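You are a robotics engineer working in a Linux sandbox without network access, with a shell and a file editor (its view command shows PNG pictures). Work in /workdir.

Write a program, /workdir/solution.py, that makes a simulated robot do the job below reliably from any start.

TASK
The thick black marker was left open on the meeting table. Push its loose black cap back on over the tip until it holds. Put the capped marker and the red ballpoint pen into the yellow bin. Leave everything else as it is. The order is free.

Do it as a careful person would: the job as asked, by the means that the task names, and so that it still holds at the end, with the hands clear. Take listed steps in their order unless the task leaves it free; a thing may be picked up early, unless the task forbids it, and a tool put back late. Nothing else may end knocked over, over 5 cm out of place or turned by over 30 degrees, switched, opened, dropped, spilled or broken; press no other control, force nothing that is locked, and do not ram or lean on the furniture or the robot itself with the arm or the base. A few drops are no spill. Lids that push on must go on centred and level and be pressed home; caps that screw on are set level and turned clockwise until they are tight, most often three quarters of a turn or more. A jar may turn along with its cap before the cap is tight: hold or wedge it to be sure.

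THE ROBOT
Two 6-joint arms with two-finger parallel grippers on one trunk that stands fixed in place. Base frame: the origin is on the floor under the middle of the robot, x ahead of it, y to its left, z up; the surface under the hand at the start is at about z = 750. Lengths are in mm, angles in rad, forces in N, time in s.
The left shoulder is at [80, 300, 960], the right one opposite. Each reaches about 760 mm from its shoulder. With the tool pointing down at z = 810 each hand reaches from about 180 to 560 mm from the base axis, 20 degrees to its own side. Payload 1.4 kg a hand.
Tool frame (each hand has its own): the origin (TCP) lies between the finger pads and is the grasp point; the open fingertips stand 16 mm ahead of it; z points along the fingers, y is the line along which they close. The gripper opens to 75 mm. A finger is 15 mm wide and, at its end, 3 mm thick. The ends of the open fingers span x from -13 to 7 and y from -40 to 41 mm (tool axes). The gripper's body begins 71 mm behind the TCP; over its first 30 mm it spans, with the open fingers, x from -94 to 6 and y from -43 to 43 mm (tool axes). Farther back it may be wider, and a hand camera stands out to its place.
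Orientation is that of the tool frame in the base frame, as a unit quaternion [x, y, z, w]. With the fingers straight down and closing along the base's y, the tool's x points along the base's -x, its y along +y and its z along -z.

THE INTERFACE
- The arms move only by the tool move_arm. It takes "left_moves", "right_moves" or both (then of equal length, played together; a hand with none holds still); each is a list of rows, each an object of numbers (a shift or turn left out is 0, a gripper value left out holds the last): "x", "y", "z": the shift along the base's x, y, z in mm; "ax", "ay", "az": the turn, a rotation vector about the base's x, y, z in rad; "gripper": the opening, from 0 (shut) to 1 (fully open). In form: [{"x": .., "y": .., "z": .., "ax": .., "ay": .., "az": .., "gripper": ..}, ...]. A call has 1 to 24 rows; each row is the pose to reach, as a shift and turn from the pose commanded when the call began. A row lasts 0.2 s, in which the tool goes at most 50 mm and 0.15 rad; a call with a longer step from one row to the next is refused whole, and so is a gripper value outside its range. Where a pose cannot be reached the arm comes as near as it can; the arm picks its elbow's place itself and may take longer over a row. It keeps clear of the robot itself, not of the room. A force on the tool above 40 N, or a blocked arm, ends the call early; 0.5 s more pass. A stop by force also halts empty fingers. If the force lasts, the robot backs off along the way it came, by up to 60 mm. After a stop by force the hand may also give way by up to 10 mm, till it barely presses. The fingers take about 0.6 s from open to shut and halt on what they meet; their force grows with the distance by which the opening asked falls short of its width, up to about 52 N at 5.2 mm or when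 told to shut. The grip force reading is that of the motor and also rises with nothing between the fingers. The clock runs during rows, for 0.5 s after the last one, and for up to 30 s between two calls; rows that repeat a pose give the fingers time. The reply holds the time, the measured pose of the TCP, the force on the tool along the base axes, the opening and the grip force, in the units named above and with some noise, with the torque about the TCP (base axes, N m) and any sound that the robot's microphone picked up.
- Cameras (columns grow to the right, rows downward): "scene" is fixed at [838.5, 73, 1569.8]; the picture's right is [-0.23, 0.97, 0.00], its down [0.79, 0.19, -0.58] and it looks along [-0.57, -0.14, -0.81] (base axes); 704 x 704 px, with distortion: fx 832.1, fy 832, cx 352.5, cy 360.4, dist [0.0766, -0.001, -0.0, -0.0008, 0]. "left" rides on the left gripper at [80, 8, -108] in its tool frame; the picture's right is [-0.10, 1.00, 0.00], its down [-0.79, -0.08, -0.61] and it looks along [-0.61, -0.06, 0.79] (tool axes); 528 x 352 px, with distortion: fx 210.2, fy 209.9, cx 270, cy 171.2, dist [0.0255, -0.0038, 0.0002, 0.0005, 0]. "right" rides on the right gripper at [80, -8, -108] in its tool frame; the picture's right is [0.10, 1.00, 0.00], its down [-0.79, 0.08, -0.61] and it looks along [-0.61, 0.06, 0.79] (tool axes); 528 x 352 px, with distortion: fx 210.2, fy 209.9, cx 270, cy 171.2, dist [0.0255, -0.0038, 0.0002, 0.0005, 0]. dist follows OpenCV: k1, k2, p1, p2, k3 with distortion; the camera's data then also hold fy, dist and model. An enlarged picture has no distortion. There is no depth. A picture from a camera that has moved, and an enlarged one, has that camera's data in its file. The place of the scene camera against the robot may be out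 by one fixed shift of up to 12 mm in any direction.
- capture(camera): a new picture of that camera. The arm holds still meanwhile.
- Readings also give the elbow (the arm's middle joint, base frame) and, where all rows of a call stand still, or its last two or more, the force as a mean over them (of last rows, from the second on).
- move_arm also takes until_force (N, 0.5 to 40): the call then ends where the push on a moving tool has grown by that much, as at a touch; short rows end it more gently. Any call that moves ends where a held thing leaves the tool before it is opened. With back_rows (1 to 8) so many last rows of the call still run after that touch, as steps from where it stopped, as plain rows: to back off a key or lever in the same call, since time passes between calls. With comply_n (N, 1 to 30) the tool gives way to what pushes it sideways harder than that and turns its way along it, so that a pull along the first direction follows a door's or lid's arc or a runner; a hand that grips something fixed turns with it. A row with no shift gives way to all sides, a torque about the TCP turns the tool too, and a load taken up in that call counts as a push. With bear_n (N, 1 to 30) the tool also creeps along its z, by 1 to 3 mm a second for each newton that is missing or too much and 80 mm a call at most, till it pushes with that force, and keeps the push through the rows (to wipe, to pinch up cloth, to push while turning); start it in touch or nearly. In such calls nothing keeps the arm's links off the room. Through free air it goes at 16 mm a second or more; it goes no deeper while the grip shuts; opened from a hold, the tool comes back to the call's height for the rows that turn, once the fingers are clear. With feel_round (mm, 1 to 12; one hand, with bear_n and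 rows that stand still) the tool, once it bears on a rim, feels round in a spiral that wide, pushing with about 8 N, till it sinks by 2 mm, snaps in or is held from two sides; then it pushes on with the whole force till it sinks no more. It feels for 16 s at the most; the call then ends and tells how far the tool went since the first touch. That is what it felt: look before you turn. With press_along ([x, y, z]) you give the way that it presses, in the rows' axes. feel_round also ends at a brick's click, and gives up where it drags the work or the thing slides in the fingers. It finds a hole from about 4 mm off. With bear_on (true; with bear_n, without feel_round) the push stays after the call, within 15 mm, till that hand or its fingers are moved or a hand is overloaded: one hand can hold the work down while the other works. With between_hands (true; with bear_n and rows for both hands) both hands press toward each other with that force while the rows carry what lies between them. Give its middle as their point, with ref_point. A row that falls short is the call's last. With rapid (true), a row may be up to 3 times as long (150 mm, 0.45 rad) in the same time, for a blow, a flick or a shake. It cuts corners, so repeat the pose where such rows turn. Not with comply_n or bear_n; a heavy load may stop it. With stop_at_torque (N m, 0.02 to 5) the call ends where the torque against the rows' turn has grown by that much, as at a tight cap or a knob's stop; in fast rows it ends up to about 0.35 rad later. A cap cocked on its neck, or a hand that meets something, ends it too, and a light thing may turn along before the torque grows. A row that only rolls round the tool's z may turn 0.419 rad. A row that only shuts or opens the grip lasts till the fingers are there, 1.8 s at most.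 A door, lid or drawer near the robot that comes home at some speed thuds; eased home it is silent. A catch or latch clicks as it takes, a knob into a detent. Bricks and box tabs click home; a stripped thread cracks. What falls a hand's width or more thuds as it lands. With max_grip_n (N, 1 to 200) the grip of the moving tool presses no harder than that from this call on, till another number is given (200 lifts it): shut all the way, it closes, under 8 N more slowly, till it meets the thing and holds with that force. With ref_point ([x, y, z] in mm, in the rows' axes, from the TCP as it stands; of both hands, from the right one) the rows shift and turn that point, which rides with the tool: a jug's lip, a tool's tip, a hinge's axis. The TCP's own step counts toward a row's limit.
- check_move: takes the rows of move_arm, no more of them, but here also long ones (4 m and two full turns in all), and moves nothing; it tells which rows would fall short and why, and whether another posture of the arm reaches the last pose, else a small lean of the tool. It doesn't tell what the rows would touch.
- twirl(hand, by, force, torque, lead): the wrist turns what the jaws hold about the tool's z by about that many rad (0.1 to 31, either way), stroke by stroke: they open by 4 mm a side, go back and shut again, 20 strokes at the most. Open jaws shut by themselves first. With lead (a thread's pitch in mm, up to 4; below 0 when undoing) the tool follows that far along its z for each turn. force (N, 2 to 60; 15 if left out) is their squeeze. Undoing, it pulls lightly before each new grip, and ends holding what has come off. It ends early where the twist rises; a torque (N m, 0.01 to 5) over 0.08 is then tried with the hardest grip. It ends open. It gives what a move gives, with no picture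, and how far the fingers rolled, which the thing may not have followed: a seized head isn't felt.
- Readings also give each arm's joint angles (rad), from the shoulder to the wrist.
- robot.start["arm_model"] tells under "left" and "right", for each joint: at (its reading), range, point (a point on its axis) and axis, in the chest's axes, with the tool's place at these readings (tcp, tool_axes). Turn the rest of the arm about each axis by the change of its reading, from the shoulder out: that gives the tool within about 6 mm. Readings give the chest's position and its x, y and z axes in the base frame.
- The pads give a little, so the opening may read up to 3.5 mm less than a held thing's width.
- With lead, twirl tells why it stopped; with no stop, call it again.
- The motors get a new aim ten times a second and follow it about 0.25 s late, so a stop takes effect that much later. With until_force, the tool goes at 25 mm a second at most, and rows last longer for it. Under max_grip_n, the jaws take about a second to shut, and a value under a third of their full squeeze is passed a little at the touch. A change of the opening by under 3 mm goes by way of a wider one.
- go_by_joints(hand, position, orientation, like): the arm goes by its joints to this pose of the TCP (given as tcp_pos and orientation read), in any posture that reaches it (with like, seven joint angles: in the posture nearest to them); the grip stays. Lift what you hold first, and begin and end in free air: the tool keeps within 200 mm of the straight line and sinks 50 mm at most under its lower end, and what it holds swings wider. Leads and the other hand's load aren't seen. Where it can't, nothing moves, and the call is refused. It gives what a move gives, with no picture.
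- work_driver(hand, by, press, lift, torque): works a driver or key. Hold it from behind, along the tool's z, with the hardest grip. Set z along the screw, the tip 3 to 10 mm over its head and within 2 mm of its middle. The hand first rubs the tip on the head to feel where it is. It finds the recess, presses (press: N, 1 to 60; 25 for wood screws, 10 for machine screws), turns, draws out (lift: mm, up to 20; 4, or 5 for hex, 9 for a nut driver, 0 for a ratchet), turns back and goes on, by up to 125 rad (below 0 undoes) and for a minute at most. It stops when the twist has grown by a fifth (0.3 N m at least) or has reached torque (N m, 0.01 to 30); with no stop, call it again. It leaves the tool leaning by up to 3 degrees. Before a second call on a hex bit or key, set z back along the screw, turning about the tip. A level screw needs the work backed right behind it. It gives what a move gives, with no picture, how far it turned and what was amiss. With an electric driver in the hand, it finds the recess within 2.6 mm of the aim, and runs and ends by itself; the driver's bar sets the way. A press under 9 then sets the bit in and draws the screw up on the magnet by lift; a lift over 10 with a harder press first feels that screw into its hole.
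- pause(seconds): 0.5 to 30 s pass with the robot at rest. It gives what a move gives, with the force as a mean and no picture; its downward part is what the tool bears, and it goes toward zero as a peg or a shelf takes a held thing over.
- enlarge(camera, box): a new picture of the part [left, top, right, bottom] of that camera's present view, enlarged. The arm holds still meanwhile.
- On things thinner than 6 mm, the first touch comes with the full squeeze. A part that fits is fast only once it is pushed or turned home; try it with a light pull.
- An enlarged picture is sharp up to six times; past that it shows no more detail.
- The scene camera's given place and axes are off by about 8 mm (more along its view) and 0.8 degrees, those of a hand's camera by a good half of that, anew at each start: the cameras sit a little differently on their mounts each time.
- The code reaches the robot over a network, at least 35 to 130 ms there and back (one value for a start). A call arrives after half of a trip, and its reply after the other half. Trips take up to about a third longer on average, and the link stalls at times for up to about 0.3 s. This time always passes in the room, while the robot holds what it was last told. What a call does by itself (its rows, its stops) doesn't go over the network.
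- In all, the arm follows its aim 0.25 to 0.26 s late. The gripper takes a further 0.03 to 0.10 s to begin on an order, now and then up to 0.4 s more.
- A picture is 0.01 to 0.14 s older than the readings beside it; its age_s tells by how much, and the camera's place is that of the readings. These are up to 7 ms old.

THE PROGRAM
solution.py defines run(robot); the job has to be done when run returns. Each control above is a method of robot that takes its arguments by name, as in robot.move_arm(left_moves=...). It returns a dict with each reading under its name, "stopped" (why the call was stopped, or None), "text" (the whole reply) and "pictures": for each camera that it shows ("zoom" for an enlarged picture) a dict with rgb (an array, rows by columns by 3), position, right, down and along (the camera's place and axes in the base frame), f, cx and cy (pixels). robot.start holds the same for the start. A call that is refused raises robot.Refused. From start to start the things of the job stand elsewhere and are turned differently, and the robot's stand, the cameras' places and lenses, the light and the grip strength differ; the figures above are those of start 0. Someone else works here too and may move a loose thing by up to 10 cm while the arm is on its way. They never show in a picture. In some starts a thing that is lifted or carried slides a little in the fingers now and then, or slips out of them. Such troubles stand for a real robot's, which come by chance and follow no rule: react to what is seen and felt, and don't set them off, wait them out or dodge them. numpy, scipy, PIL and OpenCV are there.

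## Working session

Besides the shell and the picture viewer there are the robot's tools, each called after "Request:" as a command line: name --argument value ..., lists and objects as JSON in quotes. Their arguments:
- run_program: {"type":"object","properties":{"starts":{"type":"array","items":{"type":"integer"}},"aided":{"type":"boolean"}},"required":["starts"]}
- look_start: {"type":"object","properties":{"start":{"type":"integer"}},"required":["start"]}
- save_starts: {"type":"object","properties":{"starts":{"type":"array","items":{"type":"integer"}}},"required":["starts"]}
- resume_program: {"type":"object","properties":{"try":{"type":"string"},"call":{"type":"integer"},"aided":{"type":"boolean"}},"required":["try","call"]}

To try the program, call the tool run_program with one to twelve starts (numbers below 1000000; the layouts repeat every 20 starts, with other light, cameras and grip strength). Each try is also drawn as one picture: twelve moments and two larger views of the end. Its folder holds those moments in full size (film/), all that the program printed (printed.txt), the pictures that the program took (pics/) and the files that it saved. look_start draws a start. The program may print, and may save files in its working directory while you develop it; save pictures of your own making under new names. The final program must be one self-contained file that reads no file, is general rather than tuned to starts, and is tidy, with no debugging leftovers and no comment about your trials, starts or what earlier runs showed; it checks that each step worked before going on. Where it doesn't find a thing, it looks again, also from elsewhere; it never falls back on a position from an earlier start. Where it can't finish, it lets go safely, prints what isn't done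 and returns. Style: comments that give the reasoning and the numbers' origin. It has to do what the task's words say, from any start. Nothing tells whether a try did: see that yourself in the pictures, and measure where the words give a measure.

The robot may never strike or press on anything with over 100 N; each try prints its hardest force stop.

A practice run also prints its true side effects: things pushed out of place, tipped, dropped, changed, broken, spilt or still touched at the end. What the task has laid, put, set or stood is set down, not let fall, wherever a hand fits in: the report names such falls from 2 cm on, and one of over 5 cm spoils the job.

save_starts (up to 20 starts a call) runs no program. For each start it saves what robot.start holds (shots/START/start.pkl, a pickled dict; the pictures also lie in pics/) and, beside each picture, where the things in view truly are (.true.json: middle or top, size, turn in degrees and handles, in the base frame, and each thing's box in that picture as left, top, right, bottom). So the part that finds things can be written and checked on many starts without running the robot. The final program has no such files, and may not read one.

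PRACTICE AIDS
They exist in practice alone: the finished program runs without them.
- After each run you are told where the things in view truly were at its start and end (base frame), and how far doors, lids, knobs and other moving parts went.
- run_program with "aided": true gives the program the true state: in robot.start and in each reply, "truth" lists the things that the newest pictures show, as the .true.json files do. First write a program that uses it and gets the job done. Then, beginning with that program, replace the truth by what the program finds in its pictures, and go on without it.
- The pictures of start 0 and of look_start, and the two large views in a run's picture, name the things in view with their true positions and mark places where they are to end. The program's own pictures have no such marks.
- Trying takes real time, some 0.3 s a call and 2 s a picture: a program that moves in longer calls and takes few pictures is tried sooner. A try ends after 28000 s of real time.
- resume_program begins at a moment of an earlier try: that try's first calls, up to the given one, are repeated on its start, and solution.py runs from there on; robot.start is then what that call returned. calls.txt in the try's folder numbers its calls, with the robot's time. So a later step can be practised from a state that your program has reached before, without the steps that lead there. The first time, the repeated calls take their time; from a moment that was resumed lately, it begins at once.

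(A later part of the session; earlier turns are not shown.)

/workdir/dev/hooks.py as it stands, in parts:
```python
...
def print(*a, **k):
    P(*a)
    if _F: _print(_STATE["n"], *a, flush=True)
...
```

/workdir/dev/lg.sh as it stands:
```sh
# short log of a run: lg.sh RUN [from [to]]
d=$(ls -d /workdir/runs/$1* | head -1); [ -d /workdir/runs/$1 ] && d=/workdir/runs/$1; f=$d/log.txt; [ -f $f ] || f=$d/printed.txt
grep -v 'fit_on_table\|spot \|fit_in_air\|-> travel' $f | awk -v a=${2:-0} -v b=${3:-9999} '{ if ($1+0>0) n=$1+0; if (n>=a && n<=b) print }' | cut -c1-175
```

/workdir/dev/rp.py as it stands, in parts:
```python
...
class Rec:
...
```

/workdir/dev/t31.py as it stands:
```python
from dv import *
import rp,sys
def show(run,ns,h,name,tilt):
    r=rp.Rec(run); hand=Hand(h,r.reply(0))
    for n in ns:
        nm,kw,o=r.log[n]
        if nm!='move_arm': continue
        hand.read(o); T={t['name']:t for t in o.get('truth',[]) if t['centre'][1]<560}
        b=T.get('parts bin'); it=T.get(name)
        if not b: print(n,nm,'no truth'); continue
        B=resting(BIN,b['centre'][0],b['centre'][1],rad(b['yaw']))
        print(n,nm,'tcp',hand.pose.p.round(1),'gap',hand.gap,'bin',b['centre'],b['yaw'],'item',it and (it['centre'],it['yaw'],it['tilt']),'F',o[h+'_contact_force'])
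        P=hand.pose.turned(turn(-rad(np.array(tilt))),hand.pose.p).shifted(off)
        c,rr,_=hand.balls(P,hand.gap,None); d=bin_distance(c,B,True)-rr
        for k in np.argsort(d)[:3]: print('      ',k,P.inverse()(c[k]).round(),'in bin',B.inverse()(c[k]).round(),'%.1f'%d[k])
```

Request:
run_program --starts '[21,22,25,26,28,35,38,41,43,45,50,57]' --aided true

```text
start 21: the program ran to its end; ended at 274 s after 161 calls; force stops 0; side effects: none; picture: runs/017_start21/film.png
truly, at the start (base frame, mm): permanent marker middle [369.0, 152.0, 758.0], turned -97.0 degrees; parts bin middle [601.0, -35.0, 805.0], turned 9.0 degrees; ballpoint pen middle [424.0, -187.0, 755.0], turned -70.0 degrees; red pen button middle [358.0, -212.0, 755.0], slid to -0.0 (shut 0.0, open 5.0); pencil middle [510.0, 219.0, 754.0], turned -85.0 degrees; marker cap middle [351.0, -50.0, 771.0], turned -90.0 degrees; ballpoint pen middle [620.0, 645.0, 755.0], turned 169.0 degrees
truly, at the end (base frame, mm): permanent marker middle [603.0, 0.0, 770.0], turned -35.0 degrees; parts bin middle [600.0, -29.0, 805.0], turned 9.0 degrees; ballpoint pen middle [623.0, -1.0, 761.0], turned -31.0 degrees; pencil middle [510.0, 219.0, 754.0], turned -85.0 degrees; red pen button middle [587.0, -61.0, 761.0], slid to -0.0 (shut 0.0, open 5.0); marker cap middle [565.0, -39.0, 765.0], turned 127.0 degrees
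truly, parts that move: red pen button slides from 0 (shut) to 5 (open) mm: -0 at the start, -0 to -0 on the way, -0 at the end; cable box lid turns from 0 (shut) to 105 (open) degrees: -0 at the start, -0 to -0 on the way, -0 at the end

start 22: the program ran to its end; ended at 274 s after 161 calls; force stops 0; side effects: none; picture: runs/017_start22/film.png
truly, at the start (base frame, mm): permanent marker middle [319.0, 102.0, 758.0], turned -97.0 degrees; parts bin middle [567.0, -110.0, 805.0], turned 88.0 degrees; ballpoint pen middle [374.0, -237.0, 755.0], turned -70.0 degrees; red pen button middle [308.0, -262.0, 755.0], slid to -0.0 (shut 0.0, open 5.0); pencil middle [460.0, 169.0, 754.0], turned -85.0 degrees; marker cap middle [301.0, -100.0, 771.0], turned -90.0 degrees; ballpoint pen middle [570.0, 595.0, 755.0], turned 169.0 degrees; cable box lid middle [706.0, -100.0, 748.0], turned to -0.0 degrees (shut 0.0, open 105.0); ballpoint pen middle [657.0, 618.0, 755.0], turned 26.0 degrees; clear pen button middle [584.0, 665.0, 755.0], slid to -0.0 (shut 0.0, open 5.0)
truly, at the end (base frame, mm): permanent marker middle [593.0, -128.0, 765.0], turned -178.0 degrees; parts bin middle [567.0, -110.0, 805.0], turned 88.0 degrees; ballpoint pen middle [621.0, -117.0, 761.0], turned -3.0 degrees; pencil middle [460.0, 169.0, 754.0], turned -85.0 degrees; marker cap middle [596.0, -182.0, 764.0], turned -178.0 degrees; red pen button middle [616.0, -188.0, 761.0], slid to -0.0 (shut 0.0, open 5.0); ballpoint pen middle [570.0, 595.0, 755.0], turned 169.0 degrees; cable box lid middle [706.0, -100.0, 748.0], turned to -0.0 degrees (shut 0.0, open 105.0)
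truly, parts that move: red pen button slides from 0 (shut) to 5 (open) mm: -0 at the start, -0 to -0 on the way, -0 at the end; cable box lid turns from 0 (shut) to 105 (open) degrees: -0 at the start, -0 to -0 on the way, -0 at the end; clear pen button slides from 0 (shut) to 5 (open) mm: -0 at the start, -0 to -0 on the way, -0 at the end

start 25: the program ran to its end; ended at 272 s after 175 calls; force stops 0; side effects: none; picture: runs/017_start25/film.png
truly, at the start (base frame, mm): permanent marker middle [369.0, 152.0, 758.0], turned -97.0 degrees; parts bin middle [631.0, -134.0, 805.0], turned 83.0 degrees; ballpoint pen middle [424.0, -187.0, 755.0], turned -70.0 degrees; red pen button middle [358.0, -212.0, 755.0], slid to -0.0 (shut 0.0, open 5.0); pencil middle [510.0, 219.0, 754.0], turned -85.0 degrees; marker cap middle [351.0, -50.0, 771.0], turned -90.0 degrees; ballpoint pen middle [620.0, 645.0, 755.0], turned 169.0 degrees
truly, at the end (base frame, mm): permanent marker middle [680.0, -144.0, 765.0], turned -8.0 degrees; parts bin middle [631.0, -134.0, 805.0], turned 83.0 degrees; ballpoint pen middle [698.0, -139.0, 761.0], turned -8.0 degrees; pencil middle [510.0, 219.0, 754.0], turned -85.0 degrees; red pen button middle [688.0, -208.0, 761.0], slid to -0.0 (shut 0.0, open 5.0); marker cap middle [686.0, -90.0, 764.0], turned -8.0 degrees
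truly, parts that move: red pen button slides from 0 (shut) to 5 (open) mm: -0 at the start, -0 to -0 on the way, -0 at the end; cable box lid turns from 0 (shut) to 105 (open) degrees: -0 at the start, -0 to -0 on the way, -0 at the end

start 26: the program ran to its end; ended at 262 s after 168 calls; force stops 0; side effects: none; picture: runs/017_start26/film.png
truly, at the start (base frame, mm): permanent marker middle [319.0, 202.0, 758.0], turned -97.0 degrees; parts bin middle [581.0, -41.0, 805.0], turned 103.0 degrees; ballpoint pen middle [374.0, -137.0, 755.0], turned -70.0 degrees; pencil middle [460.0, 269.0, 754.0], turned -85.0 degrees; red pen button middle [308.0, -162.0, 755.0], slid to -0.0 (shut 0.0, open 5.0); marker cap middle [301.0, 0.0, 771.0], turned -90.0 degrees; usb charger middle [704.0, 55.0, 685.0], turned -90.0 degrees
truly, at the end (base frame, mm): permanent marker middle [608.0, -41.0, 765.0], turned -163.0 degrees; parts bin middle [578.0, -45.0, 805.0], turned 103.0 degrees; ballpoint pen middle [631.0, -38.0, 761.0], turned -170.0 degrees; pencil middle [460.0, 269.0, 754.0], turned -85.0 degrees; marker cap middle [625.0, -92.0, 764.0], turned -163.0 degrees; red pen button middle [618.0, 31.0, 761.0], slid to -0.0 (shut 0.0, open 5.0); usb charger middle [704.0, 55.0, 685.0], turned -90.0 degrees
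truly, parts that move: red pen button slides from 0 (shut) to 5 (open) mm: -0 at the start, -0 to -0 on the way, -0 at the end; cable box lid turns from 0 (shut) to 105 (open) degrees: -0 at the start, -0 to -0 on the way, -0 at the end

start 28: the program ran to its end; ended at 262 s after 168 calls; force stops 0; side effects: none; picture: runs/017_start28/film.png
truly, at the start (base frame, mm): permanent marker middle [369.0, 152.0, 758.0], turned -97.0 degrees; parts bin middle [620.0, -154.0, 805.0], turned 108.0 degrees; ballpoint pen middle [424.0, -187.0, 755.0], turned -70.0 degrees; red pen button middle [358.0, -212.0, 755.0], slid to -0.0 (shut 0.0, open 5.0); pencil middle [510.0, 219.0, 754.0], turned -85.0 degrees; marker cap middle [351.0, -50.0, 771.0], turned -90.0 degrees; ballpoint pen middle [620.0, 645.0, 755.0], turned 169.0 degrees
truly, at the end (base frame, mm): permanent marker middle [653.0, -146.0, 765.0], turned 16.0 degrees; parts bin middle [619.0, -155.0, 805.0], turned 108.0 degrees; ballpoint pen middle [672.0, -158.0, 761.0], turned 15.0 degrees; pencil middle [510.0, 219.0, 754.0], turned -85.0 degrees; red pen button middle [691.0, -226.0, 761.0], slid to -0.0 (shut 0.0, open 5.0); marker cap middle [637.0, -94.0, 764.0], turned 16.0 degrees
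truly, parts that move: red pen button slides from 0 (shut) to 5 (open) mm: -0 at the start, -0 to -0 on the way, -0 at the end; cable box lid turns from 0 (shut) to 105 (open) degrees: -0 at the start, -0 to -0 on the way, -0 at the end

start 35: the program ran to its end; ended at 292 s after 174 calls; force stops 0; side effects: none; picture: runs/017_start35/film.png
truly, at the start (base frame, mm): permanent marker middle [319.0, 102.0, 758.0], turned -97.0 degrees; parts bin middle [546.0, -59.0, 805.0], turned 23.0 degrees; ballpoint pen middle [374.0, -237.0, 755.0], turned -70.0 degrees; red pen button middle [308.0, -262.0, 755.0], slid to -0.0 (shut 0.0, open 5.0); pencil middle [460.0, 169.0, 754.0], turned -85.0 degrees; marker cap middle [301.0, -100.0, 771.0], turned -90.0 degrees; ballpoint pen middle [570.0, 595.0, 755.0], turned 169.0 degrees; cable box lid middle [706.0, -100.0, 748.0], turned to -0.0 degrees (shut 0.0, open 105.0); clear pen button middle [584.0, 665.0, 755.0], slid to -0.0 (shut 0.0, open 5.0); ballpoint pen middle [657.0, 618.0, 755.0], turned 26.0 degrees
truly, at the end (base frame, mm): permanent marker middle [556.0, -55.0, 765.0], turned 103.0 degrees; parts bin middle [547.0, -62.0, 805.0], turned 24.0 degrees; ballpoint pen middle [543.0, -30.0, 761.0], turned -84.0 degrees; pencil middle [460.0, 169.0, 754.0], turned -85.0 degrees; marker cap middle [503.0, -65.0, 764.0], turned 103.0 degrees; red pen button middle [473.0, -39.0, 761.0], slid to -0.0 (shut 0.0, open 5.0); cable box lid middle [706.0, -100.0, 748.0], turned to -0.0 degrees (shut 0.0, open 105.0)
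truly, parts that move: red pen button slides from 0 (shut) to 5 (open) mm: -0 at the start, -0 to -0 on the way, -0 at the end; cable box lid turns from 0 (shut) to 105 (open) degrees: -0 at the start, -0 to -0 on the way, -0 at the end; clear pen button slides from 0 (shut) to 5 (open) mm: -0 at the start, -0 to -0 on the way, -0 at the end
145 Setback: the marker slipped out of the right hand.

start 38: the program ran to its end; ended at 271 s after 184 calls; force stops 0; side effects: none; picture: runs/017_start38/film.png
truly, at the start (base frame, mm): permanent marker middle [319.0, 102.0, 758.0], turned -97.0 degrees; parts bin middle [558.0, -50.0, 805.0], turned 8.0 degrees; ballpoint pen middle [374.0, -237.0, 755.0], turned -70.0 degrees; red pen button middle [308.0, -262.0, 755.0], slid to -0.0 (shut 0.0, open 5.0); pencil middle [460.0, 169.0, 754.0], turned -85.0 degrees; marker cap middle [301.0, -100.0, 771.0], turned -90.0 degrees; ballpoint pen middle [570.0, 595.0, 755.0], turned 169.0 degrees; cable box lid middle [706.0, -100.0, 748.0], turned to -0.0 degrees (shut 0.0, open 105.0); clear pen button middle [584.0, 665.0, 755.0], slid to -0.0 (shut 0.0, open 5.0); ballpoint pen middle [657.0, 618.0, 755.0], turned 26.0 degrees
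truly, at the end (base frame, mm): permanent marker middle [568.0, -32.0, 765.0], turned -93.0 degrees; parts bin middle [558.0, -49.0, 805.0], turned 8.0 degrees; ballpoint pen middle [563.0, -7.0, 761.0], turned -94.0 degrees; pencil middle [460.0, 169.0, 754.0], turned -85.0 degrees; marker cap middle [514.0, -30.0, 764.0], turned 87.0 degrees; red pen button middle [492.0, -3.0, 761.0], slid to -0.0 (shut 0.0, open 5.0); cable box lid middle [706.0, -100.0, 748.0], turned to -0.0 degrees (shut 0.0, open 105.0)
truly, parts that move: red pen button slides from 0 (shut) to 5 (open) mm: -0 at the start, -0 to -0 on the way, -0 at the end; cable box lid turns from 0 (shut) to 105 (open) degrees: -0 at the start, -0 to -0 on the way, -0 at the end; clear pen button slides from 0 (shut) to 5 (open) mm: -0 at the start, -0 to -0 on the way, -0 at the end; white pen button slides from 0 (shut) to 5 (open) mm: -0 at the start, -0 to -0 on the way, -0 at the end

start 41: the program ran to its end; ended at 336 s after 192 calls; force stops 0; side effects: none; picture: runs/017_start41/film.png
truly, at the start (base frame, mm): permanent marker middle [369.0, 152.0, 758.0], turned -97.0 degrees; parts bin middle [601.0, -35.0, 805.0], turned 9.0 degrees; ballpoint pen middle [424.0, -187.0, 755.0], turned -70.0 degrees; red pen button middle [358.0, -212.0, 755.0], slid to -0.0 (shut 0.0, open 5.0); pencil middle [510.0, 219.0, 754.0], turned -85.0 degrees; marker cap middle [351.0, -50.0, 771.0], turned -90.0 degrees; ballpoint pen middle [620.0, 645.0, 755.0], turned 169.0 degrees
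truly, at the end (base frame, mm): permanent marker middle [576.0, -34.0, 765.0], turned 78.0 degrees; parts bin middle [583.0, -24.0, 805.0], turned 7.0 degrees; ballpoint pen middle [596.0, 16.0, 761.0], turned -106.0 degrees; pencil middle [510.0, 219.0, 754.0], turned -85.0 degrees; red pen button middle [528.0, 34.0, 761.0], slid to -0.0 (shut 0.0, open 5.0); marker cap middle [629.0, -44.0, 765.0], turned 78.0 degrees
truly, parts that move: red pen button slides from 0 (shut) to 5 (open) mm: -0 at the start, -0 to -0 on the way, -0 at the end; cable box lid turns from 0 (shut) to 105 (open) degrees: -0 at the start, -0 to -0 on the way, -0 at the end
92 Setback: the fingers did not close on the cap.
150 Setback: the hand has no room at the marker.
185 Setback: the left arm does not get where it is sent.

start 43: the program ran to its end; ended at 277 s after 186 calls; force stops 0; side effects: none; picture: runs/017_start43/film.png
truly, at the start (base frame, mm): permanent marker middle [369.0, 102.0, 758.0], turned -97.0 degrees; parts bin middle [617.0, -105.0, 805.0], turned 4.0 degrees; ballpoint pen middle [424.0, -237.0, 755.0], turned -70.0 degrees; red pen button middle [358.0, -262.0, 755.0], slid to -0.0 (shut 0.0, open 5.0); pencil middle [510.0, 169.0, 754.0], turned -85.0 degrees; marker cap middle [351.0, -100.0, 771.0], turned -90.0 degrees; ballpoint pen middle [620.0, 595.0, 755.0], turned 169.0 degrees; cable box lid middle [756.0, -100.0, 748.0], turned to -0.0 degrees (shut 0.0, open 105.0)
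truly, at the end (base frame, mm): permanent marker middle [612.0, -78.0, 765.0], turned -55.0 degrees; parts bin middle [615.0, -105.0, 805.0], turned 4.0 degrees; ballpoint pen middle [652.0, -91.0, 761.0], turned -34.0 degrees; pencil middle [510.0, 169.0, 754.0], turned -85.0 degrees; marker cap middle [568.0, -110.0, 766.0], turned -55.0 degrees; red pen button middle [614.0, -150.0, 761.0], slid to -0.0 (shut 0.0, open 5.0); cable box lid middle [756.0, -100.0, 748.0], turned to -0.0 degrees (shut 0.0, open 105.0)
truly, parts that move: red pen button slides from 0 (shut) to 5 (open) mm: -0 at the start, -0 to -0 on the way, -0 at the end; cable box lid turns from 0 (shut) to 105 (open) degrees: -0 at the start, -0 to -0 on the way, -0 at the end

start 45: the program ran to its end; ended at 288 s after 183 calls; force stops 0; side effects: none; picture: runs/017_start45/film.png
truly, at the start (base frame, mm): permanent marker middle [369.0, 152.0, 758.0], turned -97.0 degrees; parts bin middle [631.0, -134.0, 805.0], turned 83.0 degrees; ballpoint pen middle [424.0, -187.0, 755.0], turned -70.0 degrees; red pen button middle [358.0, -212.0, 755.0], slid to -0.0 (shut 0.0, open 5.0); pencil middle [510.0, 219.0, 754.0], turned -85.0 degrees; marker cap middle [351.0, -50.0, 771.0], turned -90.0 degrees; ballpoint pen middle [620.0, 645.0, 755.0], turned 169.0 degrees
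truly, at the end (base frame, mm): permanent marker middle [692.0, -144.0, 765.0], turned 171.0 degrees; parts bin middle [631.0, -134.0, 805.0], turned 83.0 degrees; ballpoint pen middle [656.0, -133.0, 761.0], turned -8.0 degrees; pencil middle [510.0, 219.0, 754.0], turned -85.0 degrees; red pen button middle [648.0, -203.0, 761.0], slid to -0.0 (shut 0.0, open 5.0); marker cap middle [685.0, -198.0, 764.0], turned 171.0 degrees
truly, parts that move: red pen button slides from 0 (shut) to 5 (open) mm: -0 at the start, -0 to -0 on the way, -0 at the end; cable box lid turns from 0 (shut) to 105 (open) degrees: -0 at the start, -0 to -0 on the way, -0 at the end

start 50: the program ran to its end; ended at 310 s after 202 calls; force stops 0; side effects: none; picture: runs/017_start50/film.png
truly, at the start (base frame, mm): permanent marker middle [369.0, 202.0, 758.0], turned -97.0 degrees; parts bin middle [557.0, -6.0, 805.0], turned -4.0 degrees; ballpoint pen middle [424.0, -137.0, 755.0], turned -70.0 degrees; pencil middle [510.0, 269.0, 754.0], turned -85.0 degrees; red pen button middle [358.0, -162.0, 755.0], slid to -0.0 (shut 0.0, open 5.0); marker cap middle [351.0, 0.0, 771.0], turned -90.0 degrees
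truly, at the end (base frame, mm): permanent marker middle [559.0, -45.0, 765.0], turned 78.0 degrees; parts bin middle [558.0, -5.0, 805.0], turned -4.0 degrees; ballpoint pen middle [564.0, 30.0, 761.0], turned -90.0 degrees; pencil middle [510.0, 269.0, 754.0], turned -85.0 degrees; marker cap middle [505.0, -35.0, 764.0], turned 78.0 degrees; red pen button middle [494.0, 29.0, 761.0], slid to -0.0 (shut 0.0, open 5.0)
truly, parts that move: red pen button slides from 0 (shut) to 5 (open) mm: -0 at the start, -0 to -0 on the way, -0 at the end; cable box lid turns from 0 (shut) to 105 (open) degrees: -0 at the start, -0 to -0 on the way, -0 at the end
187 Setback: the cap has come off.
190 Setback: no hand can get at the marker.
193 Setback: no hand can get at the marker.
194 Setback: no hand can get at the marker.
195 Setback: no hand can get at the marker.
196 Setback: no hand can get at the marker.
197 Setback: no hand can get at the marker.
198 Setback: no hand can get at the marker.
199 Setback: no hand can get at the marker.
200 Setback: no hand can get at the marker.
202 Not done: the cap is not on the marker.

start 57: the program ran to its end; ended at 254 s after 155 calls; force stops 0; side effects: none; picture: runs/017_start57/film.png
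truly, at the start (base frame, mm): permanent marker middle [319.0, 202.0, 758.0], turned -97.0 degrees; parts bin middle [509.0, 26.0, 805.0], turned -174.0 degrees; ballpoint pen middle [374.0, -137.0, 755.0], turned -70.0 degrees; pencil middle [460.0, 269.0, 754.0], turned -85.0 degrees; red pen button middle [308.0, -162.0, 755.0], slid to -0.0 (shut 0.0, open 5.0); marker cap middle [301.0, 0.0, 771.0], turned -90.0 degrees; cable box lid middle [706.0, 0.0, 748.0], turned to -0.0 degrees (shut 0.0, open 105.0)
truly, at the end (base frame, mm): permanent marker middle [518.0, 25.0, 765.0], turned 90.0 degrees; parts bin middle [511.0, 22.0, 805.0], turned -174.0 degrees; ballpoint pen middle [509.0, 57.0, 761.0], turned -79.0 degrees; pencil middle [460.0, 269.0, 754.0], turned -85.0 degrees; red pen button middle [440.0, 42.0, 761.0], slid to -0.0 (shut 0.0, open 5.0); marker cap middle [572.0, 26.0, 764.0], turned -90.0 degrees; usb charger middle [704.0, 55.0, 685.0], turned -90.0 degrees; cable box lid middle [706.0, 0.0, 748.0], turned to -0.0 degrees (shut 0.0, open 105.0)
truly, parts that move: red pen button slides from 0 (shut) to 5 (open) mm: -0 at the start, -0 to -0 on the way, -0 at the end; cable box lid turns from 0 (shut) to 105 (open) degrees: -0 at the start, -0 to -0 on the way, -0 at the end
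```

```bash
cd /workdir && bash dev/lg.sh 017_start50 170 192; grep "^18[5-7] .* fit_on" runs/017_start50/log.txt | cut -c1-170; cd dev; python3 rp.py 017_start50 187 w=900 cols=1 > /dev/null; python3 t26.py 017
```

```text
170  255.6   -> check_grasp right True grasp [-54.2 -0.3 13.0] hd0 el0 held [346.7 128.8 799.5] hd-139 el0 TRUE [349.0, 126.0, 800.0] yaw 138.0 tilt 88
170  255.6 put_away marker
170  255.6    place_in_bin right [7.3 24.1 19.0] hd169 el-3 room 15.2
173  260.8   -> check_grasp right True grasp [-54.3 -0.0 12.9] hd0 el0 held [548.1 -26.5 905.9] hd161 el-2 TRUE [545.0, -26.0, 908.0] yaw 71.0 tilt 94
174  260.8   -> measure_bin True [558.8 -6.2 750.6] hd-6 el0 tilt [2.4 0.9 0. ] TRUE [558.0, -5.0, 805.0] yaw -4.0 tilt 0
179  268.8   -> touch_down [516.4 29.9 788.9] hd162 lean22 vs goal [ 1.2  0.8 11. ] F [-6.2, -3.8, 5.1]
179  268.8 let_go right [-24. -44. 135.]
180  269.9   -> grip right 31.2
181  272.7   -> let_go [486.9 -16.3 902.4] hd163 lean21
181  272.7 put_away marker
181  272.7 find marker
182  272.7   -> confirm False [570.2 18.2 764.4] hd162 el0 TRUE [559.0, -45.0, 765.0] yaw 78.0 tilt 90
182  272.7 overlook [570.  18. 750.]
187  288.8 Setback: the cap has come off.
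187  288.8 recover
187  288.8 put_cap_on
187  288.8 find marker
187  288.8 overlook [557. -50. 750.]
190  292.2   -> confirm True [557.3 -48.3 762.3] hd164 el0 TRUE [559.0, -45.0, 765.0] yaw 78.0 tilt 90
190  292.2 Setback: no hand can get at the marker.
190  292.2 recover
190  292.2 put_cap_on
190  292.2 find marker
190  292.2 overlook [557. -48. 750.]
187  288.8         fit_on_table black (-68, 75.0) 0.56/0.74 [556.9 -48.1 763.2] hd164 el0 v [ 0.9  0.8 -0.2 -0.1  0.3 -0.6]
187  288.8         fit_on_table black (-68, 75.0) 0.57/0.74 [555.4 -46.6 763.6] hd164 el0 v [ 1.1  0.3 -0.  -0.2  0.  -0.8]
187  288.8         fit_on_table black (-68, 75.0) 0.51/0.73 [548.7 -46.3 762.9] hd-16 el0 v [-0.5  0.7 -0.4 -0.7  0.5  0.6]
187  288.8         fit_on_table black (-68, 75.0) 0.51/0.73 [547.1 -44.8 763.3] hd-16 el0 v [-0.5  0.2 -0.3 -0.9  0.3  0.5]
187  288.8         fit_on_table black (-68, 68.0) 0.93/0.82 [556.6 -50.4 762.7] hd165 el0 v [ 1.2 -3.8 -0.9  1.4  0.6  2.1]
017_start21 31 right bin [-2.  5.] 0.0 ask {}  grip z 792.5 elbow 0.71
017_start26 165 left bin [-2. -3.] 0.0 ask {}  grip z 774.0 elbow 0.76
017_start35 171 right bin [ 1. -3.] 1.0 ask {}  grip z 777.4 elbow 0.91
017_start41 180 left bin [15. -9.] 0.0 ask {'x': 31, 'y': -21, 'z': -61}   z 808.9 elbow 0.94
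017_start41 181 left bin [ 3. -3.] 0.0 ask {'x': -8, 'y': 4, 'z': -24}   z 809.0 elbow 0.95
017_start41 185 left bin [-38.  23.] -2.0 ask {'x': -67, 'y': 44, 'z': 146}   z 902.3 elbow 1.38
017_start57 30 right bin [ 2. -4.] 0.0 ask {}  grip z 787.5 elbow 1.11
0.55 0.7 7 err pct [2.7 3.1 3.6 3.7] dz [0.  1.8 2.4]
0.7 0.9 63 err pct [ 5.9 11.8 14.8 26.9] dz [-20.6  -0.2  12.3]
0.9 1.3 150 err pct [ 5.5 12.6 19.7 37.9] dz [-21.   1.  15.]
1.3 3 811 err pct [ 4.3  7.  11.4 59.9] dz [-13.   -0.    7.5]
```

View /workdir/pics/a.png

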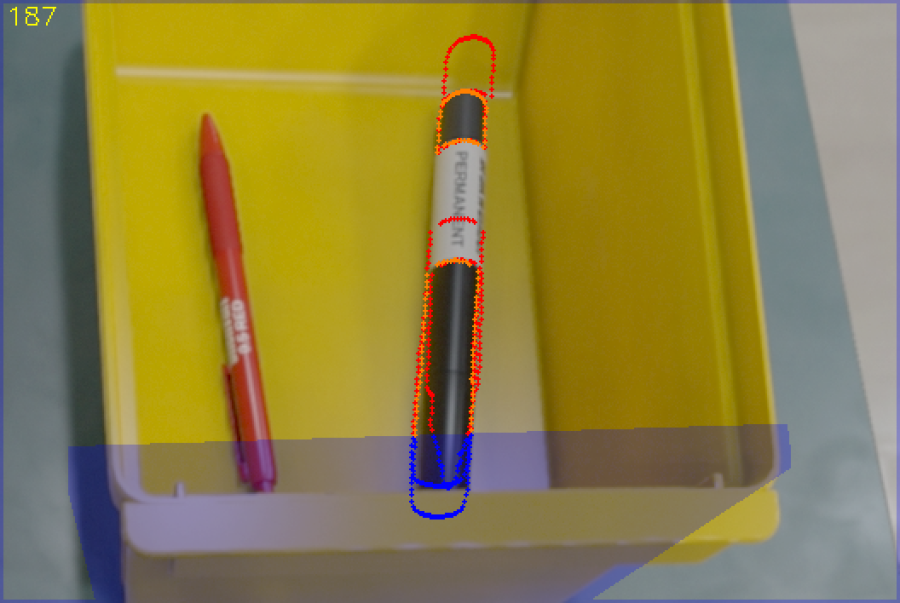

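```bash
cd /workdir && bash dev/lg.sh 017_start41 74 112; echo; bash dev/lg.sh 017_start41 140 192; echo;  bash dev/lg.sh 017_start35 128 156
```

```text
 75  128.3   -> shut left 15.6
 77  130.2   -> check_grasp left True grasp [-17.4 0.1 7.9] hd0 el20 held [381.2 237.8 805.4] hd-79 el1 TRUE [380.0, 240.0, 811.0] yaw 9.0 tilt 88
 77  130.2 put_cap_on
 77  130.2 find cap
 80  135.7 overlook [298. -49. 759.]
 83  139.2   -> confirm True [363.9 -48.7 755.0] hd1 el0 TRUE [351.0, -50.0, 771.0] yaw -90.0 tilt 0
 83  139.2 pick cap right grasp [-1.9 0.0 8.5] hd180 el14 lim 99
 86  141.7   -> track 0.98 [365.8 -51.2 753.2] hd3 el0 TRUE [351.0, -50.0, 771.0] yaw -90.0 tilt 0
 88  143.6   -> track 0.68 [365.8 -49.1 752.6] hd11 el0 TRUE [351.0, -50.0, 771.0] yaw -90.0 tilt 0
 90  147.3   -> touch_down [362.4 -49.5 766.5] hd-168 lean15 vs goal [0.5 0.4 6.1] F [-2.1, -1.3, 6.1]
 92  152.0   -> shut right 12.7
 92  152.0 Setback: the fingers did not close on the cap.
 92  152.0 recover
 93  153.7   -> grip right 29.9
 94  155.1 put_cap_on
 94  155.1 find cap
 95  155.1   -> confirm True [358.5 -50.5 764.0] hd0 el-90 TRUE [352.0, -49.0, 771.0] yaw -90.0 tilt 0
 95  155.1 pick cap right grasp [-2.0 0.0 13.5] hd0 el70 lim 99
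 98  159.5   -> track 0.98 [355.9 -55.9 763.9] hd0 el-90 TRUE [352.0, -49.0, 771.0] yaw -90.0 tilt 0
100  161.3   -> track 0.99 [358.8 -58.3 764.5] hd0 el-90 TRUE [352.0, -49.0, 771.0] yaw -90.0 tilt 0
102  163.2   -> track 0.98 [356.0 -57.0 765.2] hd0 el-90 TRUE [352.0, -49.0, 771.0] yaw -90.0 tilt 0
105  169.0   -> shut right 15.9
107  170.9   -> check_grasp right True grasp [-0.5 0.2 9.5] hd0 el61 held [352.7 -55.3 823.4] hd138 el-81 TRUE [351.0, -50.0, 829.0] yaw -104.0 tilt 1
107  170.9 put_cap_on
112  185.7   -> check_grasp left True grasp [-17.3 0.1 7.8] hd0 el20 held [296.8 165.6 874.2] hd-54 el34 TRUE [290.0, 168.0, 872.0] yaw -22.0 tilt 54

142  228.9   -> touch_down [384.2 226.5 766.1] hd-80 lean20 vs goal [ 1.3 -0.8 -4.4] F [-1.5, 0.7, 7.0]
142  228.9 let_go left [ 0.  0. 55.]
143  230.3   -> grip left 29.7
144  232.4   -> let_go [384.1 226.8 817.0] hd-79 lean20
144  232.4 put_away marker
144  232.4 find marker
145  232.4   -> confirm True [382.0 238.8 754.2] hd-80 el0 TRUE [384.0, 242.0, 759.0] yaw 10.0 tilt 90
145  232.4 pick marker right grasp [-44.2 -0.0 40.2] hd0 el-35 lim 8
150  248.2   -> track 0.88 [381.1 253.2 752.7] hd-77 el0 TRUE [384.0, 242.0, 759.0] yaw 10.0 tilt 90
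150  248.2 Setback: the hand has no room at the marker.
150  248.2 recover
150  248.2 put_away marker
150  248.2 find marker
151  248.2   -> confirm False [381.1 253.2 752.7] hd-77 el0 TRUE [384.0, 242.0, 759.0] yaw 10.0 tilt 90
151  248.2 overlook [381. 253. 750.]
156  261.0   -> confirm True [381.5 236.6 758.5] hd-79 el0 TRUE [384.0, 242.0, 759.0] yaw 10.0 tilt 90
156  261.0 pick marker left grasp [-44.2 0.0 40.2] hd180 el35 lim 8
160  272.5   -> track 0.86 [380.9 236.3 756.5] hd-80 el0 TRUE [384.0, 242.0, 759.0] yaw 10.0 tilt 90
162  274.9   -> track 0.78 [383.1 235.0 754.5] hd-80 el0 TRUE [384.0, 242.0, 759.0] yaw 10.0 tilt 90
164  278.4   -> touch_down [373.3 294.1 766.3] hd99 lean35 vs goal [0.3 0.7 4.3] F [-1.2, 1.8, 6.1]
166  282.2   -> shut left 15.8
168  284.1   -> check_grasp left True grasp [-44.8 -1.1 43.3] hd-178 el34 held [382.3 233.2 807.5] hd-80 el1 TRUE [383.0, 241.0, 810.0] yaw 10.0 tilt 90
168  284.1 put_away marker
168  284.1    place_in_bin left [7.6 -31.4 23.2] hd-20 el-7 room 7.7
172  292.8   -> check_grasp left True grasp [-45.5 -0.5 43.6] hd-179 el33 held [551.3 -19.6 896.9] hd-8 el-8 TRUE [545.0, -23.0, 905.0] yaw 88.0 tilt 96
173  292.8   -> measure_bin True [606.1 -29.7 743.2] hd8 el0 tilt [-0.6  3.2  0. ] TRUE [601.0, -35.0, 805.0] yaw 9.0 tilt 0
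173  292.8 put_away marker
173  292.8    place_in_bin left [8.3 -27.7 21.8] hd-19 el-6 room 6.3
176  299.6   -> check_grasp left True grasp [-45.0 -1.6 43.5] hd-178 el34 held [553.4 -16.6 906.9] hd-12 el-7 TRUE [546.0, -20.0, 915.0] yaw 84.0 tilt 96
177  299.6   -> measure_bin True [595.7 -22.3 740.7] hd8 el0 tilt [-1.7 -0.6  0. ] TRUE [601.0, -35.0, 805.0] yaw 9.0 tilt 0
183  311.2   -> touch_down [559.5 -38.5 808.9] hd179 lean34 vs goal [10.2 -4.8 29.5] F [-2.1, 1.2, 9.1]
183  311.2 let_go left [-67.  43. 135.]
184  312.5   -> grip left 29.4
185  315.5 Setback: the left arm does not get where it is sent.
185  315.5 recover
185  315.5 put_away marker
185  315.5 find marker
185  315.5 overlook [619. -54. 750.]
190  326.6   -> confirm True [577.5 -31.7 763.1] hd-8 el0 TRUE [576.0, -34.0, 765.0] yaw 78.0 tilt 90
190  326.6 recover
192  336.0 END real 794 cpu 55

129  215.7   -> touch_down [313.8 104.9 769.7] hd-120 lean22 vs goal [ 1.2 -3.  -0.1] F [-2.8, 0.6, 3.4]
129  215.7 let_go left [ 0.  0. 55.]
130  216.9   -> grip left 29.9
131  218.9   -> let_go [315.2 107.7 820.4] hd-120 lean21
131  218.9 put_away marker
131  218.9 find marker
132  218.9   -> confirm True [322.8 116.9 754.6] hd-123 el0 TRUE [327.0, 111.0, 758.0] yaw 148.0 tilt 90
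132  218.9 pick marker right grasp [-55.0 -0.0 7.6] hd0 el0 lim 15
136  232.5   -> track 0.87 [321.1 120.7 758.8] hd-122 el0 TRUE [327.0, 111.0, 758.0] yaw 148.0 tilt 90
139  236.1   -> track 0.80 [322.1 120.6 759.9] hd-122 el0 TRUE [327.0, 111.0, 758.0] yaw 148.0 tilt 90
141  239.6   -> touch_down [292.6 75.6 769.3] hd-122 lean0 vs goal [-0.3  1.6  1.8] F [0.5, 0.8, 4.9]
143  243.1   -> shut right 18.7
144  245.9    !! move_arm stopped in row 6 (right hand): the held thing left the tool; the commanded pose is now the measured one []
145  247.0 Setback: the marker slipped out of the right hand.
145  247.0 recover
146  248.4   -> grip right 30.0
146  248.4 put_away marker
146  248.4 find marker
147  248.4   -> confirm True [312.3 112.7 761.8] hd-123 el0 TRUE [317.0, 103.0, 759.0] yaw 147.0 tilt 90
147  248.4 pick marker right grasp [-55.0 -0.0 7.6] hd0 el0 lim 15
150  254.7   -> track 0.91 [311.7 113.5 761.8] hd-123 el0 TRUE [317.0, 103.0, 759.0] yaw 147.0 tilt 90
154  259.1   -> track 0.86 [311.3 113.8 761.4] hd-123 el0 TRUE [317.0, 103.0, 759.0] yaw 147.0 tilt 90
```

```bash
cd /workdir && grep -E "^ 8[2-8] .* (fit_on|spot)" runs/017_start41/log.txt | cut -c1-170; cd dev; python3 rp.py 017_start41 82 83 86 88 w=700 cols=2 > /dev/null; cat > t32.py <<'EOF'
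from t31 import *
import t31
t31.off=np.array([-4,-3,8]); show('017_start41',range(176,187),'left','permanent marker',[-1.7,-0.6,0])
r=rp.Rec('017_start41')
for n in range(178,186): print(n,[[round(x.get(k,0)) for k in 'xyz'] for x in r.log[n][1]['left_moves']],r.log[n][2]['left_joint angles'])
EOF
python3 t32.py
```

```text
 82  139.2         spot black (-21, 21.0) 0.97/1.00 [348.4 -47.4 771.3] hd0 el-90 v [ 8.9  1.6  0.3 -0.  -0.2  0.3]
 82  139.2         spot black (-21, 21.0) 0.97/1.00 [355.6 -48.0 758.5] hd-2 el0 v [ 5.6  1.  -0.5 -2.1  0.1  0.1]
 82  139.2         spot black (-21, 21.0) 0.55/0.95 [536.3 55.7 771.2] hd0 el-90 v [ 0.8  3.2  0.2 -0.   0.4 -0.2]
 83  139.2         spot black (-21, 21.0) 0.99/1.00 [362.4 -49.1 764.0] hd0 el-90 v [26.4 -0.1 -7.  -0.   0.2  3.5]
 83  139.2         spot black (-21, 21.0) 0.99/1.00 [364.2 -48.7 756.3] hd1 el0 v [14.2  0.3 -2.7  1.1  0.1  1.5]
 83  139.2         spot black (-21, 21.0) 0.78/1.00 [363.4 -49.2 764.0] hd0 el-90 v [ 2.9 -0.2 -7.  -0.   0.2  3.8]
 83  139.2         fit_on_table black (-21, 21.0) 0.98/1.00 [360.4 -48.8 764.1] hd0 el-90 v [-2.   0.3  0.1 -0.   0.   2.8]
 83  139.2         fit_on_table black (-21, 21.0) 0.98/1.00 [363.9 -48.7 755.0] hd1 el0 v [-0.3  0.  -1.3 -0.   0.1  1.1]
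 83  139.2         fit_on_table black (-21, 21.0) 0.98/1.00 [360.1 -49.0 764.1] hd0 el-90 v [-3.4  0.2  0.2 -0.   0.1  2.7]
 83  139.2         fit_on_table black (-21, 21.0) 0.98/1.00 [357.4 -49.3 764.6] hd0 el-90 v [ 9.  -1.9 -6.7  0.   0.3  2.1]
 83  139.2         fit_on_table black (-21, 21.0) 0.96/1.00 [363.6 -48.6 755.9] hd179 el0 v [-0.7  0.1 -0.4 -1.4  0.   0.8]
 85  141.7         fit_on_table yellow (0, 0) 0.85/0.95 [586.6 -30.4 758.4] hd9 el-1 v [ 1.5  1.1 -0.3  0.1 -0.1  0.1]
 86  141.7         fit_on_table black (-21, 21.0) 0.98/1.00 [365.8 -51.2 753.2] hd3 el0 v [ 1.9 -2.5 -1.7  2.8 -0.1  1. ]
 88  143.6         fit_on_table black (-21, 21.0) 0.68/1.00 [365.8 -49.1 752.6] hd11 el0 v [-0.   2.  -0.6  7.7 -0.1  0.5]
178 move_arm tcp [482.7  10.3 910.8] gap 15.7 bin [601.0, -35.0, 805.0] 9.0 item ([535.0, -7.0, 904.0], 82.0, 93) F [-0.9, -0.1, -0.7]
       1 [ 5.  9. 14.] in bin [-110.   66.  152.] 40.4
       0 [ 5. -9. 15.] in bin [-116.   48.  156.] 44.6
       3 [-9.  9. 14.] in bin [-98.  63. 158.] 46.7
179 move_arm tcp [515.8 -11.4 849. ] gap 15.7 bin [603.0, -36.0, 805.0] 9.0 item ([568.0, -28.0, 842.0], 83.0, 93) F [-5.1, 3.4, 0.3]
       9 [  0.  13. -15.] in bin [-89.  53. 117.] 7.4
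       4 [  2. -11.   0.] in bin [-92.  26. 109.] 7.8
       8 [  0. -13. -15.] in bin [-96.  29. 123.] 7.9
180 move_arm tcp [555.7 -37.  808.9] gap 15.7 bin [618.0, -45.0, 805.0] 9.0 item ([609.0, -52.0, 804.0], 81.0, 92) F [-6.8, 4.5, 4.8]
       21 [  0.  33. -62.] in bin [-80.  67. 112.] -2.1
       16 [  0. -26. -45.] in bin [-90.   7. 111.] 3.6
       48 [  3.  40. -74.] in bin [-85.  78. 119.] 5.8
181 move_arm tcp [559.7 -39.  809. ] gap 15.7 bin [621.0, -48.0, 805.0] 9.0 item ([613.0, -56.0, 806.0], 80.0, 90) F [0.3, 0.4, 10.6]
       21 [  0.  33. -62.] in bin [-79.  69. 111.] -3.7
       16 [  0. -26. -45.] in bin [-90.   9. 111.] 3.8
       48 [  3.  40. -74.] in bin [-84.  80. 118.] 4.6
182 move_arm tcp [559.7 -38.3 808.2] gap 15.7 bin [621.0, -48.0, 805.0] 9.0 item ([613.0, -56.0, 806.0], 80.0, 90) F [-3.1, 2.1, 13.2]
       21 [  0.  33. -62.] in bin [-79.  69. 110.] -4.3
       16 [  0. -26. -45.] in bin [-90.   9. 110.] 4.0
       48 [  3.  40. -74.] in bin [-84.  81. 117.] 4.0
183 move_arm tcp [559.5 -38.5 808.9] gap 15.7 bin [621.0, -48.0, 805.0] 9.0 item ([613.0, -56.0, 806.0], 80.0, 90) F [-2.1, 1.2, 9.1]
       21 [  0.  33. -62.] in bin [-79.  69. 111.] -4.2
       16 [  0. -26. -45.] in bin [-90.   9. 111.] 3.7
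       48 [  3.  40. -74.] in bin [-84.  81. 118.] 4.7
184 move_arm tcp [559.5 -39.2 809.2] gap 29.4 bin [621.0, -47.0, 805.0] 9.0 item ([613.0, -56.0, 765.0], 79.0, 90) F [-2.2, 1.5, 8.5]
       21 [  0.  40. -62.] in bin [-77.  74. 109.] -7.6
       16 [  0. -33. -45.] in bin [-93.   1. 113.] 1.4
       17 [  0.  33. -45.] in bin [-72.  61.  97.] 3.7
185 move_arm tcp [467.3  18.1 902.3] gap 29.4 bin [583.0, -24.0, 805.0] 7.0 item ([576.0, -34.0, 765.0], 78.0, 90) F [3.8, -1.9, -0.1]
       1 [ 5. 16. 14.] in bin [-110.   65.  142.] 30.4
       3 [-9. 16. 14.] in bin [-97.  63. 147.] 35.8
       0 [  5. -16.  14.] in bin [-118.   35.  149.] 37.2
186 move_arm tcp [391.9 305.4 890.1] gap 29.4 bin [583.0, -24.0, 805.0] 7.0 item ([576.0, -34.0, 765.0], 78.0, 90) F [4.3, -0.7, 0.9]
       42 [-91. -40. -74.] in bin [-67. 294. 218.] 236.5
       28 [-84. -33. -81.] in bin [-73. 301. 225.] 239.6
       26 [-45. -33. -62.] in bin [-112.  307.  207.] 240.2
178 [[-6, 5, -6], [-14, 9, -11], [-14, 9, -11]] [0.555, 0.613, 0.0, 1.36, 0.623, 1.545, 0.463]
179 [[11, -7, -22], [19, -13, -38], [27, -19, -54], [35, -24, -70], [35, -24, -70]] [0.555, 0.827, 0.0, 1.248, 0.51, 1.546, 0.475]
180 [[8, -6, -15], [17, -11, -30], [25, -16, -45], [31, -21, -61], [31, -21, -61]] [0.559, 1.082, 0.0, 0.942, 0.534, 1.555, 0.475]
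181 [[-5, 2, -14], [-8, 4, -24], [-8, 4, -24]] [0.559, 1.08, 0.0, 0.953, 0.501, 1.553, 0.469]
182 [[-6, 3, -10], [-12, 6, -20], [-12, 6, -20]] [0.557, 1.082, 0.0, 0.953, 0.503, 1.552, 0.468]
183 [[0, 0, 0], [0, 0, 0], [0, 0, 0], [0, 0, 0], [0, 0, 0], [0, 0, 0], [0, 0, 0], [0, 0, 0]] [0.557, 1.082, 0.0, 0.951, 0.506, 1.552, 0.468]
184 [[0, 0, 0], [0, 0, 0]] [0.557, 1.082, 0.0, 0.948, 0.506, 1.548, 0.466]
185 [[1, -1, 9], [4, -2, 20], [4, -3, 29], [-4, 3, 40], [-13, 9, 51], [-23, 16, 66], [-32, 21, 82], [-41, 27, 98], [-50, 33, 114], [-58, 38, 130], [-67, 44, 146], [-67, 44, 146]] [0.553, 0.607, 0.0, 1.377, 0.679, 1.532, 0.463]
```

View /workdir/pics/a.png

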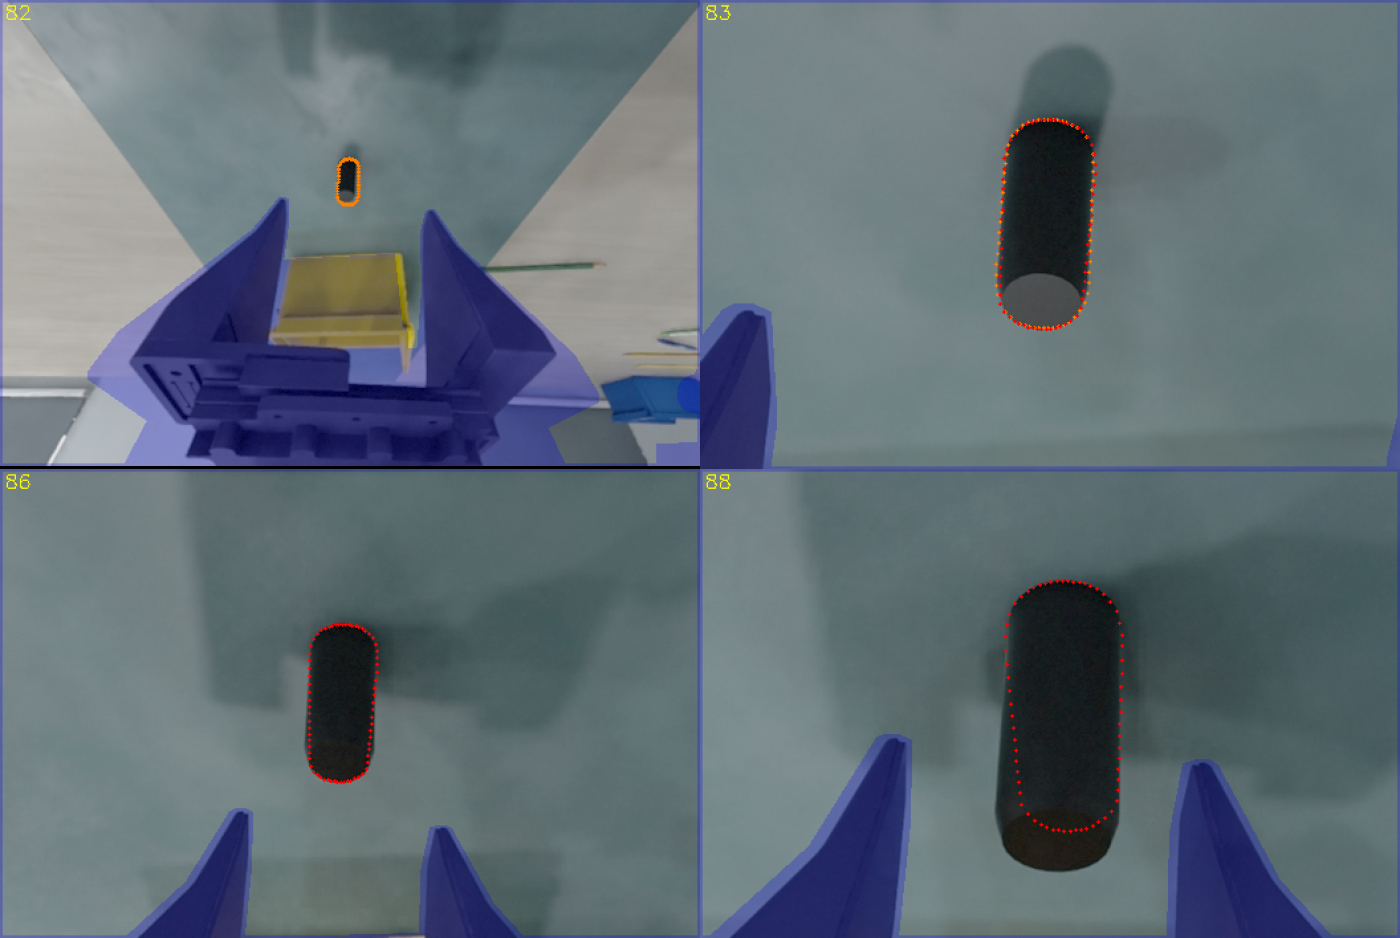

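```bash
cd /workdir && grep -E "^17[2-7] .* (fit_on|spot)" runs/017_start41/log.txt | cut -c1-170; cd dev; python3 rp.py 017_start41 4 24 173 177 w=800 cols=2 | grep measure_bin
```

```text
173  292.8         fit_on_table yellow (0, 0) 0.82/0.78 [605.0 -30.1 743.6] hd8 el0 v [ 0.5  2.5 -4.3 -2.8 -0.3  2.9]
173  292.8         fit_on_table yellow (0, 0) 0.82/0.79 [606.1 -29.7 743.2] hd8 el0 v [ 1.1  0.4 -0.4  0.  -0.6  3.2]
175  299.6         fit_on_table yellow (0, 0) 0.85/0.95 [587.0 -29.5 758.0] hd9 el-1 v [ 1.9  2.  -0.7  0.1 -0.2  0.1]
177  299.6         fit_on_table yellow (0, 0) 0.74/0.76 [596.0 -22.6 740.9] hd7 el0 v [-10.1   7.1  -2.3  -0.5  -1.6  -0.5]
177  299.6         fit_on_table yellow (0, 0) 0.74/0.76 [595.7 -22.3 740.7] hd8 el0 v [-0.3  0.3 -0.2  0.1 -1.7 -0.6]
  4    7.3   -> measure_bin True [595.5 -29.4 750.0] hd10 el0 tilt [ 0.2 -1.8  0. ] TRUE [601.0, -35.0, 805.0] yaw 9.0 tilt 0
 27   46.2   -> measure_bin True [602.3 -30.3 747.3] hd11 el0 tilt [0.4 0.7 0. ] TRUE [601.0, -35.0, 805.0] yaw 9.0 tilt 0
 31   52.6   -> measure_bin True [604.5 -32.5 747.9] hd11 el0 tilt [0.4 0.9 0. ] TRUE [601.0, -35.0, 805.0] yaw 9.0 tilt 0
173  292.8   -> measure_bin True [606.1 -29.7 743.2] hd8 el0 tilt [-0.6  3.2  0. ] TRUE [601.0, -35.0, 805.0] yaw 9.0 tilt 0
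177  299.6   -> measure_bin True [595.7 -22.3 740.7] hd8 el0 tilt [-1.7 -0.6  0. ] TRUE [601.0, -35.0, 805.0] yaw 9.0 tilt 0
```

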